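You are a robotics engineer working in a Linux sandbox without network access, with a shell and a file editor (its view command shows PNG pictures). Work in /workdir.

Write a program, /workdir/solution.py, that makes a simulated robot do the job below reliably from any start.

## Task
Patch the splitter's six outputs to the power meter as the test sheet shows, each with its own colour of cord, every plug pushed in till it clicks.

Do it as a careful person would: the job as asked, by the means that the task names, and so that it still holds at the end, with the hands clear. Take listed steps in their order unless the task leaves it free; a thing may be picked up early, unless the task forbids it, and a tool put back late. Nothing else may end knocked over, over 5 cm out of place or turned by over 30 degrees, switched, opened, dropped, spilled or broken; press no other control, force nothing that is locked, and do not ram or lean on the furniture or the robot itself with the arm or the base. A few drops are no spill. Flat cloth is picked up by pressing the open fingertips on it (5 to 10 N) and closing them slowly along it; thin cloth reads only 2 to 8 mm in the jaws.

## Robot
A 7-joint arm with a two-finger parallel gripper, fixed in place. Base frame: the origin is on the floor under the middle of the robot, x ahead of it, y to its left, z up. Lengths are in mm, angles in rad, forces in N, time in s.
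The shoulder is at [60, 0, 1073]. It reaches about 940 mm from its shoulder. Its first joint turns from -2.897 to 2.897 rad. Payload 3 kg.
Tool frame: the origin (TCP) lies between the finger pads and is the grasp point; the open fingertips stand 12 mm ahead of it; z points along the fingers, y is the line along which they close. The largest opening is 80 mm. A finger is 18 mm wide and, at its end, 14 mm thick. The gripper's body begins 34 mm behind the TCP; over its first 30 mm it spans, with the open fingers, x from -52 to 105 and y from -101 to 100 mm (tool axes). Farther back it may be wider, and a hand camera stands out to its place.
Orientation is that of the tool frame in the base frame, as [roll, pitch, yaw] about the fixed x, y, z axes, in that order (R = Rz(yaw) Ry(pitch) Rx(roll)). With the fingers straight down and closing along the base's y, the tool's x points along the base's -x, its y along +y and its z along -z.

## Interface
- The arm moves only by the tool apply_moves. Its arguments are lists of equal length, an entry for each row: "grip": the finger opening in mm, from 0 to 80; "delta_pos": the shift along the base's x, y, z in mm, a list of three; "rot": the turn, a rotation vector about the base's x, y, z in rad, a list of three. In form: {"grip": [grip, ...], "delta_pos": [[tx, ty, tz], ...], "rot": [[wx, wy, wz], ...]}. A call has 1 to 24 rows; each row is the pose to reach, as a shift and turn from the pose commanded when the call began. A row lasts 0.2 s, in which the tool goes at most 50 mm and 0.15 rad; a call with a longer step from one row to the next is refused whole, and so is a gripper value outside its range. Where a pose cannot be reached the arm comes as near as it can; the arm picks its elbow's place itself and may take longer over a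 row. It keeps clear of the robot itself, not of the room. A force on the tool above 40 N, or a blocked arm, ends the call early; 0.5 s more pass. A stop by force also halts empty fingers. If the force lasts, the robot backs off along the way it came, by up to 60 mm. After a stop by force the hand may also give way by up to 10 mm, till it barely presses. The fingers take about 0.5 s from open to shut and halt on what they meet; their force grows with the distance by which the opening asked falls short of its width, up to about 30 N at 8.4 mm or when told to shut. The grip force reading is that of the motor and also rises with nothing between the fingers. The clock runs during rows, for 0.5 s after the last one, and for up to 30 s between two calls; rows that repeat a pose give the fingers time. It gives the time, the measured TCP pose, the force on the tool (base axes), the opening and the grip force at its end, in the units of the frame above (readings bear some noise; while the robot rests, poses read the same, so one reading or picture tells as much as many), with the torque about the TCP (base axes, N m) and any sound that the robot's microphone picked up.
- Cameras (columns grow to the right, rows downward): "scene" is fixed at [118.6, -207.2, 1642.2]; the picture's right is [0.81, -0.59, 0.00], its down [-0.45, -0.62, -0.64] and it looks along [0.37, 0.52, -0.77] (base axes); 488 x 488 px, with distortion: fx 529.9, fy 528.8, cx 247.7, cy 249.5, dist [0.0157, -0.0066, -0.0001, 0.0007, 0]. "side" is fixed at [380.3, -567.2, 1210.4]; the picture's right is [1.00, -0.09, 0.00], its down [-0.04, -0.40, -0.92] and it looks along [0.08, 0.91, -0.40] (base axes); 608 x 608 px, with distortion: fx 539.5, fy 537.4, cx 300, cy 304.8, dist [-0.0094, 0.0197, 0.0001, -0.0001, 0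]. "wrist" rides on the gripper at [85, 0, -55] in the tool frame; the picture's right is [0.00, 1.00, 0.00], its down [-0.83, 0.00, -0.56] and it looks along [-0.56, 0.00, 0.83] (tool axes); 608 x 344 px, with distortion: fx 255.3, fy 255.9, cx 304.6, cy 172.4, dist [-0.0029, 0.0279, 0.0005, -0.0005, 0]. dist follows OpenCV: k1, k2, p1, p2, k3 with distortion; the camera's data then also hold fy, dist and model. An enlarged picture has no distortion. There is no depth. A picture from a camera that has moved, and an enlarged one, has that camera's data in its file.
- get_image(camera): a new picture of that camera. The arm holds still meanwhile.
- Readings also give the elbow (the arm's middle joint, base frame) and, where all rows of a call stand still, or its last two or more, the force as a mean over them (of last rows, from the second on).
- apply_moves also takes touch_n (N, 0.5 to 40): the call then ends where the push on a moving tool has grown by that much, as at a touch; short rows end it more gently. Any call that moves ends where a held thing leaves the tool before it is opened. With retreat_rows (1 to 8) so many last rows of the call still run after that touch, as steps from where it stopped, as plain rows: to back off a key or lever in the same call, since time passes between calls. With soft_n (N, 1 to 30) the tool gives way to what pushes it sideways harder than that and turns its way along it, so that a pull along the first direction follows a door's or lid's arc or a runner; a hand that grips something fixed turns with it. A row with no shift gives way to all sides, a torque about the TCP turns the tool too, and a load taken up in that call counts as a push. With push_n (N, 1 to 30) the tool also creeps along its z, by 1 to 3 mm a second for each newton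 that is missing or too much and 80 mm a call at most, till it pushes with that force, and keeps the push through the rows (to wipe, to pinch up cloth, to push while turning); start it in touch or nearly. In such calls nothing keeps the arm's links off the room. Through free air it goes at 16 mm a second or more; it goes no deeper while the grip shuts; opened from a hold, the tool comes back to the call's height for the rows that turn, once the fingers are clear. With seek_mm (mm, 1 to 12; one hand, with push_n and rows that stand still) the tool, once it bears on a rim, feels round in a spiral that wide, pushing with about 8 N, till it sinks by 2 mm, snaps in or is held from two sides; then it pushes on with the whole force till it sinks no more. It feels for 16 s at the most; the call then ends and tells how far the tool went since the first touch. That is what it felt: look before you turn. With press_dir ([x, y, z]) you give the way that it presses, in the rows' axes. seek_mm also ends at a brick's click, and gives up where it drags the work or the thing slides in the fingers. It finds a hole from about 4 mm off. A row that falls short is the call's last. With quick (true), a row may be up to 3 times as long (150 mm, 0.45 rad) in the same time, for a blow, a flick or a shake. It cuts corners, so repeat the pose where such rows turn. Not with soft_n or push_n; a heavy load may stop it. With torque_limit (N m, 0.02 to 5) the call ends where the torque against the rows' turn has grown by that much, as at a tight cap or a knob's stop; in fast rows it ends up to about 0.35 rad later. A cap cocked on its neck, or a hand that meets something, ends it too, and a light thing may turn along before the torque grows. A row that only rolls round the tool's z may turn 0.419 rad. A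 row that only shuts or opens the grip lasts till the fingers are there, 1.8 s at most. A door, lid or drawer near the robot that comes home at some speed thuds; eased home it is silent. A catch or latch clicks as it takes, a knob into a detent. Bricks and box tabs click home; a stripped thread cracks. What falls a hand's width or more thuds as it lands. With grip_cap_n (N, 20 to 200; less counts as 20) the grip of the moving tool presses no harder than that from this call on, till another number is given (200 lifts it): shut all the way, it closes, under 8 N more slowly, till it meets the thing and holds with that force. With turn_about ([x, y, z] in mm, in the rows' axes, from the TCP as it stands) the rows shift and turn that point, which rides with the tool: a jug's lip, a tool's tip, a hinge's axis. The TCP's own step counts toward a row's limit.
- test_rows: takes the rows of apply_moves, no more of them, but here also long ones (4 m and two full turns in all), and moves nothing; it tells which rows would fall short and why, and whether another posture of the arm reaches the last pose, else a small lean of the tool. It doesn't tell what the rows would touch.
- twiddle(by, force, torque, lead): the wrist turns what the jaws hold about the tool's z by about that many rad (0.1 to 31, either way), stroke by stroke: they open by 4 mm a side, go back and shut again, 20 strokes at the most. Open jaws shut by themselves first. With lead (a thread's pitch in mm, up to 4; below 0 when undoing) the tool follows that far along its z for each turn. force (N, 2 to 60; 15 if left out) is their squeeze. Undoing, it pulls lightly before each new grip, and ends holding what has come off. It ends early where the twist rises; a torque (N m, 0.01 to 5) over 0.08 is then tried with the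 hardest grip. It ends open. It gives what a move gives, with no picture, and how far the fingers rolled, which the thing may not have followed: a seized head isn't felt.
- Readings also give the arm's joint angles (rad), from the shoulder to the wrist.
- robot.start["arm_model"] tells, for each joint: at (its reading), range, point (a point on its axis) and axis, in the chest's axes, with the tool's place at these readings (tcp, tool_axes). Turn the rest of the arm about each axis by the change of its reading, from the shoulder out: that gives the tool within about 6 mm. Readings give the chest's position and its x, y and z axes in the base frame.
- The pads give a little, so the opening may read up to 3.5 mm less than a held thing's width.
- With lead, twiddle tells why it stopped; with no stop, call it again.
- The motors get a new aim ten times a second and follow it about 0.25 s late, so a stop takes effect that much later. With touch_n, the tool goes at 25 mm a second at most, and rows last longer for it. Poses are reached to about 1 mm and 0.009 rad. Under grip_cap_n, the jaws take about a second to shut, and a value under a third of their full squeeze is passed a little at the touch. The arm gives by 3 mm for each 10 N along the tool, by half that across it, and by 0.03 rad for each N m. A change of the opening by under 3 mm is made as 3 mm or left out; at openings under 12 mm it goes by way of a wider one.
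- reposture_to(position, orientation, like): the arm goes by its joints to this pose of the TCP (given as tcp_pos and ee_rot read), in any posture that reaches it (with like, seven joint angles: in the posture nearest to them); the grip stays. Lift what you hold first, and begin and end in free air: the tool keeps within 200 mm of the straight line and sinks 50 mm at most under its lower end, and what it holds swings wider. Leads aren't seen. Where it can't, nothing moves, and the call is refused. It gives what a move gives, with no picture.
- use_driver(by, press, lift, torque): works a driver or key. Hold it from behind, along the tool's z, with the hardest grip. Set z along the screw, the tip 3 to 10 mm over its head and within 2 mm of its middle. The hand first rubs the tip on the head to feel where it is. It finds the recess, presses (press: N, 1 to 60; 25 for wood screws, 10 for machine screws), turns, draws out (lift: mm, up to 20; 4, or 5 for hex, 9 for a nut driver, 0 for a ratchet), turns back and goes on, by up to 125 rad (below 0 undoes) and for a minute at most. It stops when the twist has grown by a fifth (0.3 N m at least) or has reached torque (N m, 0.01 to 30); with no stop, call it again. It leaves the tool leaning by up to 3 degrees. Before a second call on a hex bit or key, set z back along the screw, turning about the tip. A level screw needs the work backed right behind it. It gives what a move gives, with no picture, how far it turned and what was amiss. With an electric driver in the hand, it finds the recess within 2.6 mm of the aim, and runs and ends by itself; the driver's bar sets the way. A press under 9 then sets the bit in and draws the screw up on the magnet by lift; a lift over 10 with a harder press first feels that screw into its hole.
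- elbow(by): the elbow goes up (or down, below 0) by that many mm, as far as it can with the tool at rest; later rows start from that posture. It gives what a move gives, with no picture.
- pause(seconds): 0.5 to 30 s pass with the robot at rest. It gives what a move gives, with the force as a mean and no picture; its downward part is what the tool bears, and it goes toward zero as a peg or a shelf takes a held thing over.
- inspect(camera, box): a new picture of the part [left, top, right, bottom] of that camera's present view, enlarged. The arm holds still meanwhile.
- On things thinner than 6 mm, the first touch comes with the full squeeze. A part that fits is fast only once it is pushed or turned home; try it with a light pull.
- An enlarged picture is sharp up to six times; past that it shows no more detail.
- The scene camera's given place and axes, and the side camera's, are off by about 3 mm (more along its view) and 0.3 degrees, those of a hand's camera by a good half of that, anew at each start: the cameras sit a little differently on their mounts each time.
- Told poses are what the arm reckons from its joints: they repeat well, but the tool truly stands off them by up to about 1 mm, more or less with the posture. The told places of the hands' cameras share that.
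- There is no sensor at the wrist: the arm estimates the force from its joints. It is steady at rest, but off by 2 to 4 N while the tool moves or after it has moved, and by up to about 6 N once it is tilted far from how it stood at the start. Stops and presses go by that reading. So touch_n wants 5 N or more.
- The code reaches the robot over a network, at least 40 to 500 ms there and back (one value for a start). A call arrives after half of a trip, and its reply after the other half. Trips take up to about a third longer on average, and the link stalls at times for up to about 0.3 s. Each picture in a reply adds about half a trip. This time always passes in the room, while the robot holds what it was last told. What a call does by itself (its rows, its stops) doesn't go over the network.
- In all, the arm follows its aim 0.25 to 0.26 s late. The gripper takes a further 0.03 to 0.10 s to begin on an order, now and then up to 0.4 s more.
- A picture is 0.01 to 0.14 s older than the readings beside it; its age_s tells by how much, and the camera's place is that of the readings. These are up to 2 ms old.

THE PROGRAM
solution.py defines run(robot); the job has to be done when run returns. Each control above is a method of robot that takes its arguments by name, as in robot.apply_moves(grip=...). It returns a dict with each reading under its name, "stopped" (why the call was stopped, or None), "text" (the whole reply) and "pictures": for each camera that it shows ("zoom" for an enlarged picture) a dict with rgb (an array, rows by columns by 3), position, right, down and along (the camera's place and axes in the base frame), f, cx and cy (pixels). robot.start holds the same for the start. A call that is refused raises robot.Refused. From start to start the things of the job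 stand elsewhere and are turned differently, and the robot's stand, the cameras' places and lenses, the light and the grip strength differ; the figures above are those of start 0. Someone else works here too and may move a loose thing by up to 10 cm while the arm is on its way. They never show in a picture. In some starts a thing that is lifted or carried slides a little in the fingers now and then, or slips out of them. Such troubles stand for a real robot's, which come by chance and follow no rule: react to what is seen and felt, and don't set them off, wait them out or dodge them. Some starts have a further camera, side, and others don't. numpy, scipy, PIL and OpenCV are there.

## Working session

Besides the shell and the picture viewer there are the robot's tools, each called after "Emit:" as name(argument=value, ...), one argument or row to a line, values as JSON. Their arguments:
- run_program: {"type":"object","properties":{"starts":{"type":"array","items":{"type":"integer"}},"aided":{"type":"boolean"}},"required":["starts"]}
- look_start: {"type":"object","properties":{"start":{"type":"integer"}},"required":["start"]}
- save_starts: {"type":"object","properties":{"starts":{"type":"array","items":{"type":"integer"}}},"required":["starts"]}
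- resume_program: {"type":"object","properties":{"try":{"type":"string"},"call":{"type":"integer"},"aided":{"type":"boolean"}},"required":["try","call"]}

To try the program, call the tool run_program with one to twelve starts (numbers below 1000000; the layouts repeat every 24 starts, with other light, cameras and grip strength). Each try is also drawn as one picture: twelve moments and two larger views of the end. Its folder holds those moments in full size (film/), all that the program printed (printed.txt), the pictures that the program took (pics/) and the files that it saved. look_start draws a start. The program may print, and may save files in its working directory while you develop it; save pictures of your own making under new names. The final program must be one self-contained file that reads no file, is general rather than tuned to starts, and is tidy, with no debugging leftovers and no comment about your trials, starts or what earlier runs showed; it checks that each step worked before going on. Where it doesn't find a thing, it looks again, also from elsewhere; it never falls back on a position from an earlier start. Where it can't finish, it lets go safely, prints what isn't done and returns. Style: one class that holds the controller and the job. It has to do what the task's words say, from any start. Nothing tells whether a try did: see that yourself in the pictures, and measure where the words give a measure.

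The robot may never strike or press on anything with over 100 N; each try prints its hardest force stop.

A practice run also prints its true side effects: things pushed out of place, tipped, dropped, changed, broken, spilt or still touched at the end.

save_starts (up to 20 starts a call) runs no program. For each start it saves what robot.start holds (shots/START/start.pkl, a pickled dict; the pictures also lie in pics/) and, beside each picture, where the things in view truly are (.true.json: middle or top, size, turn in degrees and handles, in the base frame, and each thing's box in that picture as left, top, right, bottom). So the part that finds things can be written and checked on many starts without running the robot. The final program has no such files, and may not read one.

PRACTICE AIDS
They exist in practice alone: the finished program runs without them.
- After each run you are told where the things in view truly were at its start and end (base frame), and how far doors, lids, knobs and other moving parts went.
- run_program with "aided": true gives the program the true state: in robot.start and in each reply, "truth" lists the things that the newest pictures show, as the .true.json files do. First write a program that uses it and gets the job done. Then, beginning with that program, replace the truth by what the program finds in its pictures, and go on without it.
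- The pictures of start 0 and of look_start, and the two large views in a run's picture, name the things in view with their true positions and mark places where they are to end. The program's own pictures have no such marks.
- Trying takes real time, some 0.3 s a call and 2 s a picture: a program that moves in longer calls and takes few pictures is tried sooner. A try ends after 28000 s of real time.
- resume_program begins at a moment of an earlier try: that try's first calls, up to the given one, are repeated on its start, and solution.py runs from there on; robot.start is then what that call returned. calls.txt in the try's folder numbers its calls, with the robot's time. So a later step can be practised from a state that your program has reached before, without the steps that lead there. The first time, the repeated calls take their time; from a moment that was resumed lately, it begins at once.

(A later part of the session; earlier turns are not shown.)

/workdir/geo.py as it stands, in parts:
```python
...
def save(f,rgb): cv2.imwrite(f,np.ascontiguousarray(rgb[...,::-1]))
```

View /tmp/ends0.png

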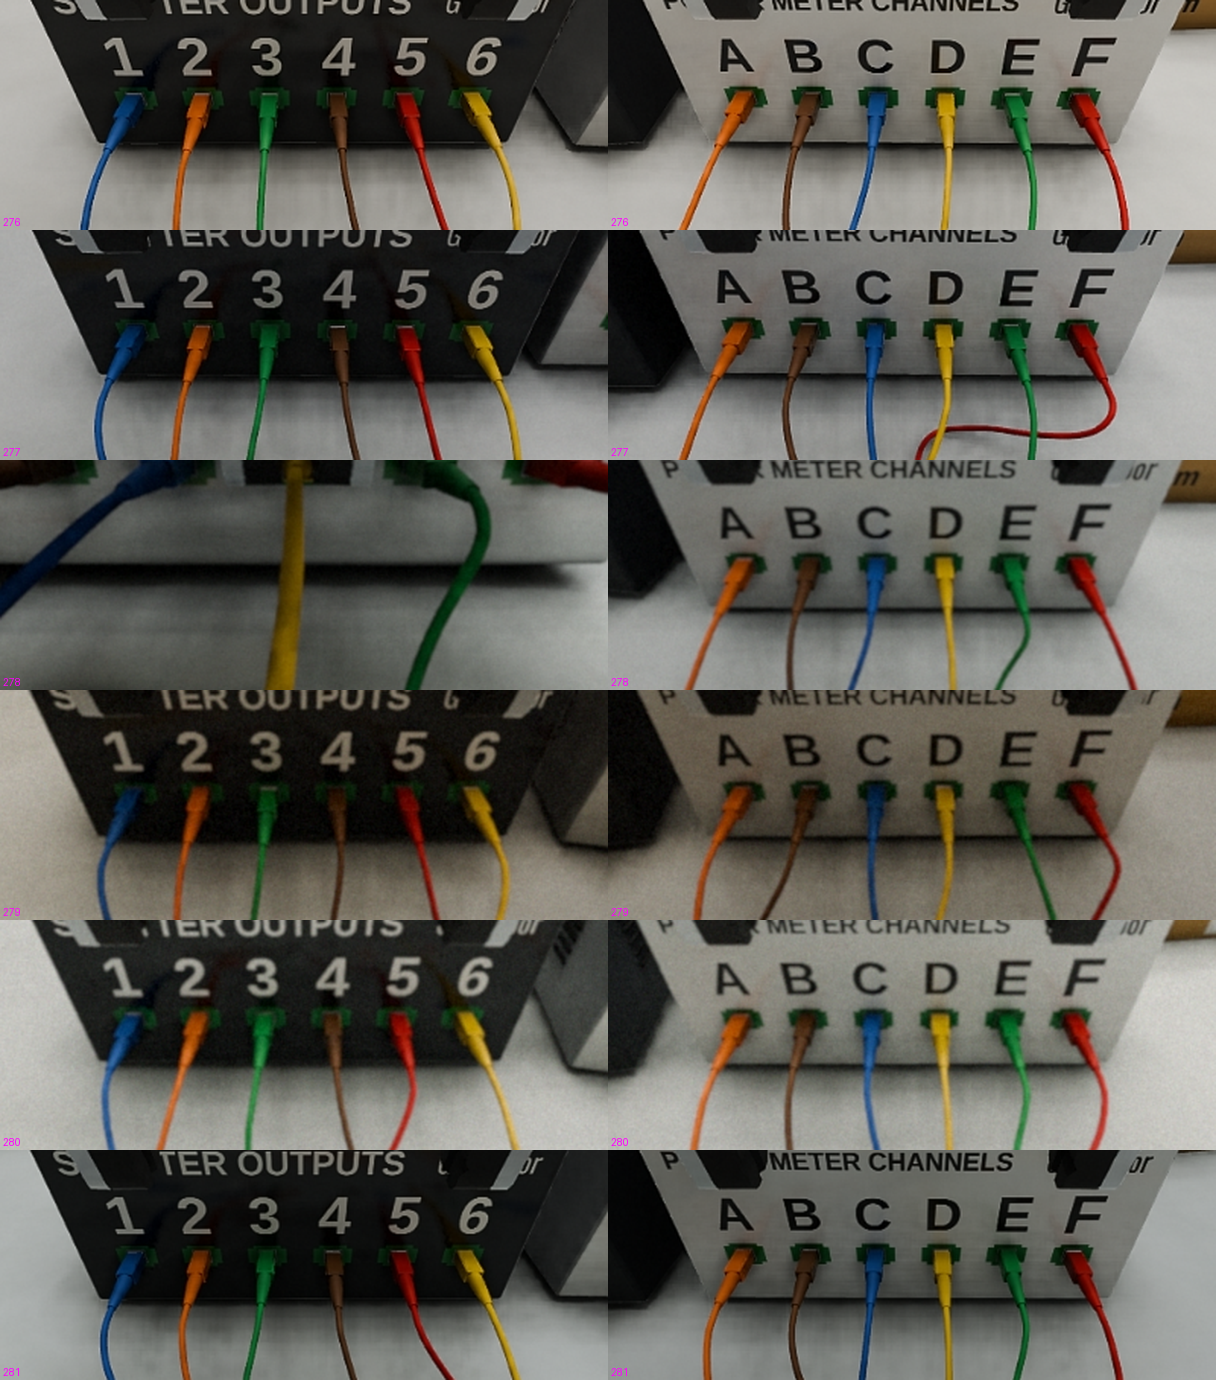

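View /tmp/ends1.png

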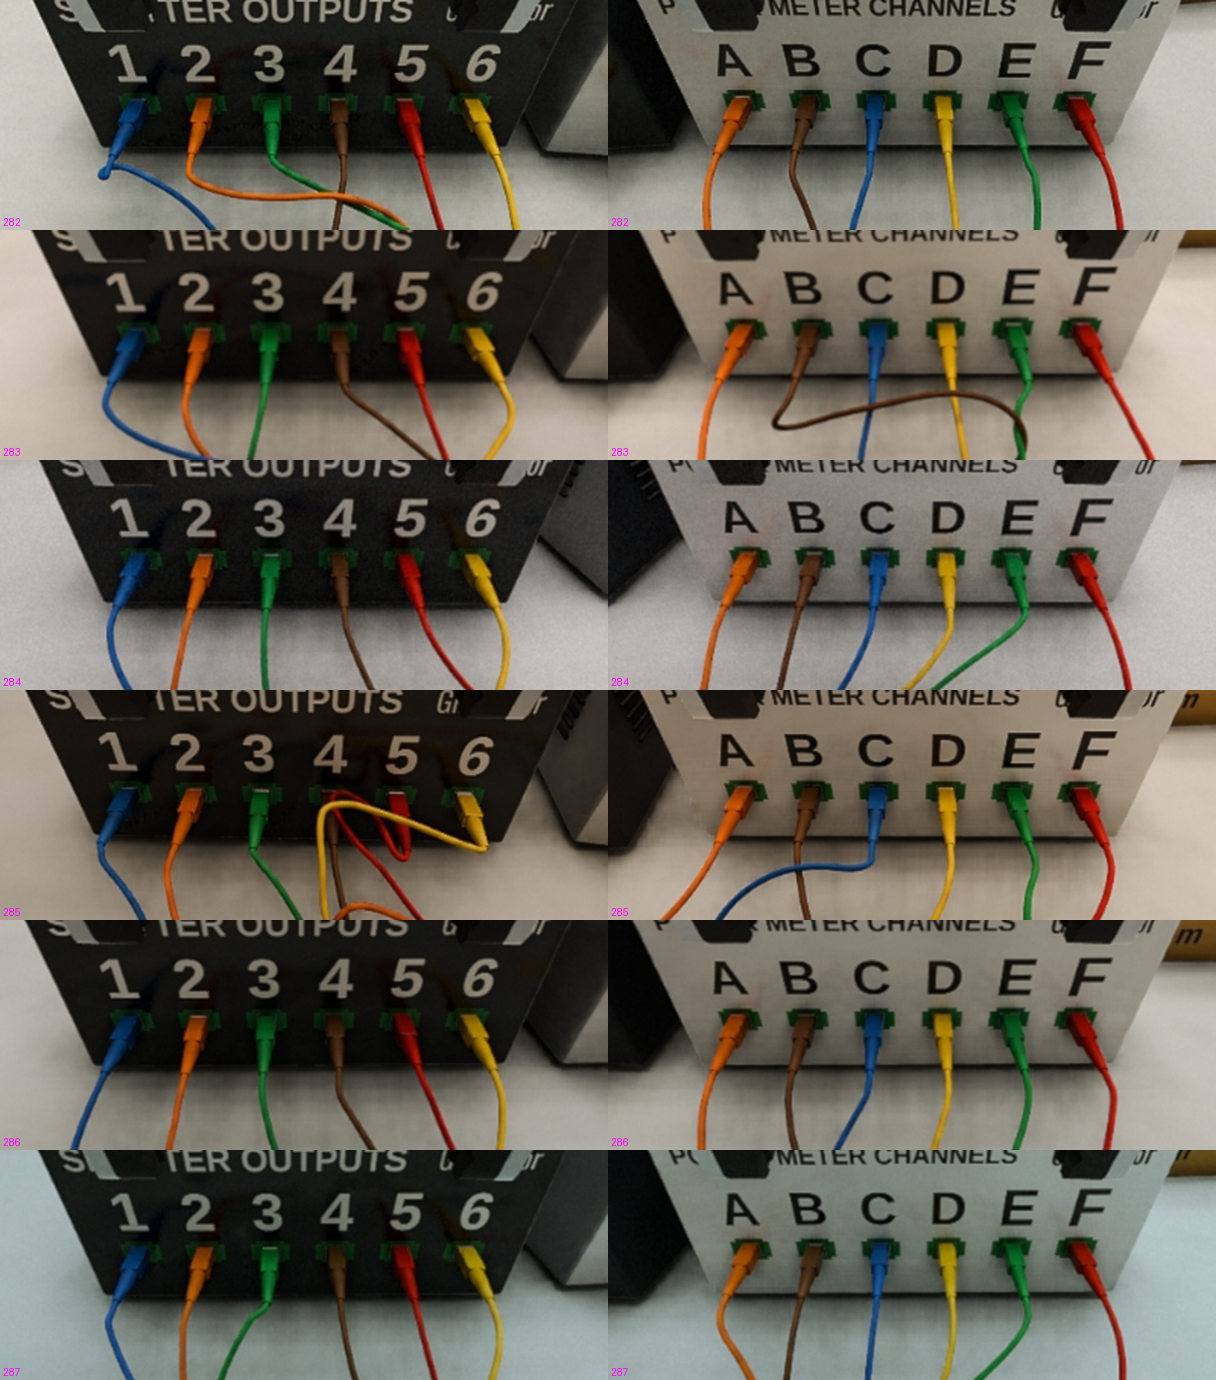

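```bash
cd /workdir; tail -14 runs/088_start278/calls.txt; ls runs/088_start278/pics/*.png | awk -F/ '{print $NF}' | sort -n | tail -6 | tr '\n' ' '; echo; ls runs/088_start278/pics/*.png | wc -l; grep -c "get_image\|inspect" runs/088_start278/calls.txt; grep -n "def remeasure" -A26 solution.py; grep -n "def listen" -A10 solution.py
```

```text
444 836.9 s apply_moves
445 837.2 s get_image
446 839.0 s apply_moves
447 839.2 s get_image
448 841.3 s apply_moves
449 841.5 s get_image
450 843.1 s apply_moves
451 843.4 s get_image
452 845.3 s apply_moves
453 847.8 s apply_moves
454 849.1 s apply_moves
455 850.5 s apply_moves
456 851.8 s apply_moves
457 852.1 s get_image
496_wrist.png 498_wrist.png 500_wrist.png 502_wrist.png 504_wrist.png 510_wrist.png 
76
73
528:    def remeasure(self, box):
529-        """Bring a box's place up to date; returns the picture of its front."""
530-        for across, depth in ((0, 0), (0, -40), (0, 40), (70, 0), (-70, 0)):
531-            guess = SimpleNamespace(heading=box.heading, centre=(
532-                box.centre + self.right(box.heading) * across + self.ahead(box.heading) * depth))
533-            view = self.face_view(guess)
534-            fit = self.refit(view, guess)
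535-            if fit.score > 4:
536-                box.centre, box.heading = fit.centre, fit.heading
537-                return view
538-        raise RuntimeError('a box was lost from sight')
539-
540-    def locate_boxes(self):
541-        """Look round from above for the two boxes, beginning where the scene camera points."""
542-        scene = self.robot.start['pictures']['scene']
543-        drop = scene['position'][2] - (self.SHOULDER[2] - 300)
544-        middle = self.azimuth(np.array(scene['position']) - np.array(scene['along']) * drop / scene['along'][2])
545-        found = []
546-        for offset, reach in ((0, 400), (0.35, 330), (-0.35, 330), (0, 500), (0.9, 400), (-0.9, 400)):
547-            start, swing = self.azimuth(self.pos), self.wrap(middle + offset - self.azimuth(self.pos))
548-            for share in np.linspace(0, 1, int(abs(swing) / 0.7) + 2)[1:]:
549-                azimuth = start + share * swing
550-                self.move(self.SHOULDER + self.ahead(azimuth) * reach + UP * 50, azimuth, 0.0)
551-            view = self.picture()
552-            if self.gains is None:
553-                self.gains = view.gains
554-            for guess in self.find_rows(view):
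189:    def listen(self, reply):
190-        """Count the latches that took and those that let go."""
191-        self.clicks += str(reply.get('heard')).count('snap')
192-        self.pops += str(reply.get('heard')).count('pop')
193-        return reply
194-
195-    def note(self, reply):
196-        self.reply = self.listen(reply)
197-        self.pos = np.array(reply['tcp_pos'], float)
198-        self.rot = Rotation.from_euler('xyz', reply['ee_rot'])
199-        self.force = np.array(reply['force'], float)
```

View /workdir/runs/088_start278/film.png

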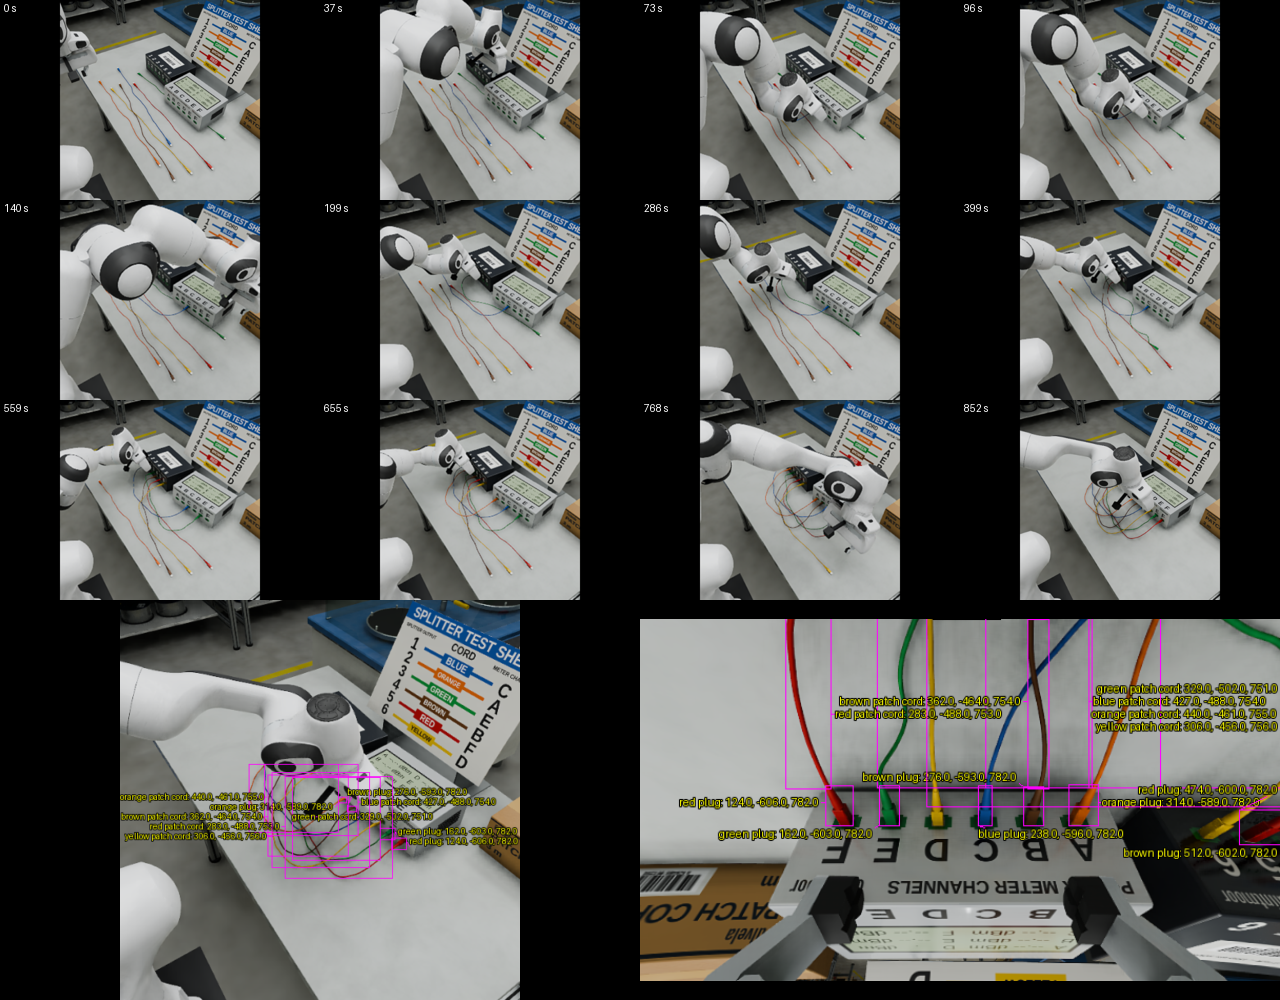

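```bash
cd /workdir; grep -n "def shift_box" -A48 solution.py; cat > /tmp/m.py <<'EOF'
import glob,os
from PIL import Image, ImageDraw
ps=sorted(glob.glob(f'runs/088_start278/pics/*_wrist.png'),key=lambda p:int(os.path.basename(p).split('_')[0]))[-9:]
im=Image.new('RGB',(3*405,3*229)); d=ImageDraw.Draw(im)
for i,p in enumerate(ps):
    im.paste(Image.open(p).convert('RGB').rotate(180).resize((405,229),Image.LANCZOS),(i%3*405,i//3*229)); d.text((i%3*405+3,i//3*229+215),os.path.basename(p),fill=(255,0,255))
im.save('/tmp/e278.png')
EOF
python3 /tmp/m.py
```

```text
1667:    def shift_box(self, colour, end, rise, plan):
1668-        """Raise a box's front by a seated plug and move it in small steps.
1669-
1670-        For each pose of the box, the plan tells how far it has yet to go back and which side is to swing.
1671-        """
1672-        box = self.boxes[end]
1673-        if not self.grip_seated(colour, end):
1674-            return
1675-        level, across = self.pos[2], self.on_box(box, self.socket_for(colour, end))[1]
1676-        self.move(self.pos + (self.ahead(box.heading) * 0.24 + UP) * rise, step=2)
1677-        pose = SimpleNamespace(centre=box.centre + (self.ahead(box.heading) / 4 + UP) * (rise - 5), heading=box.heading)
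1678-        for _ in range(24):
1679-            pose = self.fit_row(self.picture(), pose.centre, pose.heading)
1680-            way, side = plan(pose)
1681-            if abs(way) < 1.5 or pose.score < 4 or self.pops or not self.holding():
1682-                break
1683-            arm = np.array([self.FOOT_ACROSS + side * across, side * (self.FOOT_DEPTHS[1] + 24)])
1684-            turn = np.clip(way, -6, 8) / np.linalg.norm(arm)
1685-            step = turn * (self.ahead(pose.heading) * arm[0] + self.right(pose.heading) * arm[1])
1686-            self.move(np.append((self.pos + step)[:2], level + rise), pose.heading + side * turn, step=2)
1687-            pose.centre = pose.centre + step * 0.7
1688-        self.move(np.append((self.pos - self.ahead(self.heading) * 0.3 * rise)[:2], level), step=2)
1689-        self.withdraw()
1690-        box.centre, box.heading = self.at_height(pose.centre, self.SOCKET_HEIGHT), pose.heading
1691-        self.check_sockets([end])
1692-
1693-    def swing_forward(self, end, side, lack):
1694-        """Swing one side of a box forward by a seated plug till its pose lacks nothing by that measure."""
1695-        box = self.boxes[end]
1696-        colours = [colour for colour in self.sheet if (colour, end) in self.plugged and self.has_room(colour, end)]
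1697-        if colours and self.tries[None, end, 'swing'] < 3:
1698-            self.tries[None, end, 'swing'] += 1
1699-            colour = min(colours, key=lambda colour: abs(self.on_box(box, self.socket_for(colour, end))[1] - side * 20))
1700-            self.shift_box(colour, end, self.EASE, lambda pose: (-max(lack(pose), 0), side))
1701-
1702-    def restore(self, end):
1703-        """Bring a box forward again that the pushing has taken too far from its place."""
1704-        box = self.boxes[end]
1705-        shift = self.displacement(end, box)
1706-        if np.linalg.norm(shift) > self.REST_LIMIT and shift @ self.ahead(box.heading) > 0:
1707-            self.swing_forward(end, np.copysign(1, shift @ self.right(box.heading)), lambda pose: 2 * (
1708-                np.linalg.norm(self.displacement(end, pose)) - self.NUDGE_LIMIT + 2))
1709-
1710-    def free_cords(self):
1711-        """Free the cords that are caught behind a front foot; their plugs are too thick to pass under a box."""
1712-        self.snags = [self.find_snags(end) for end in (0, 1)]
1713-        for end in (0, 1, 0, 1):
1714-            for colour in self.list_handles(end) if self.snags[end] else ():
1715-                if self.seat({(colour, end)}, 4):
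```

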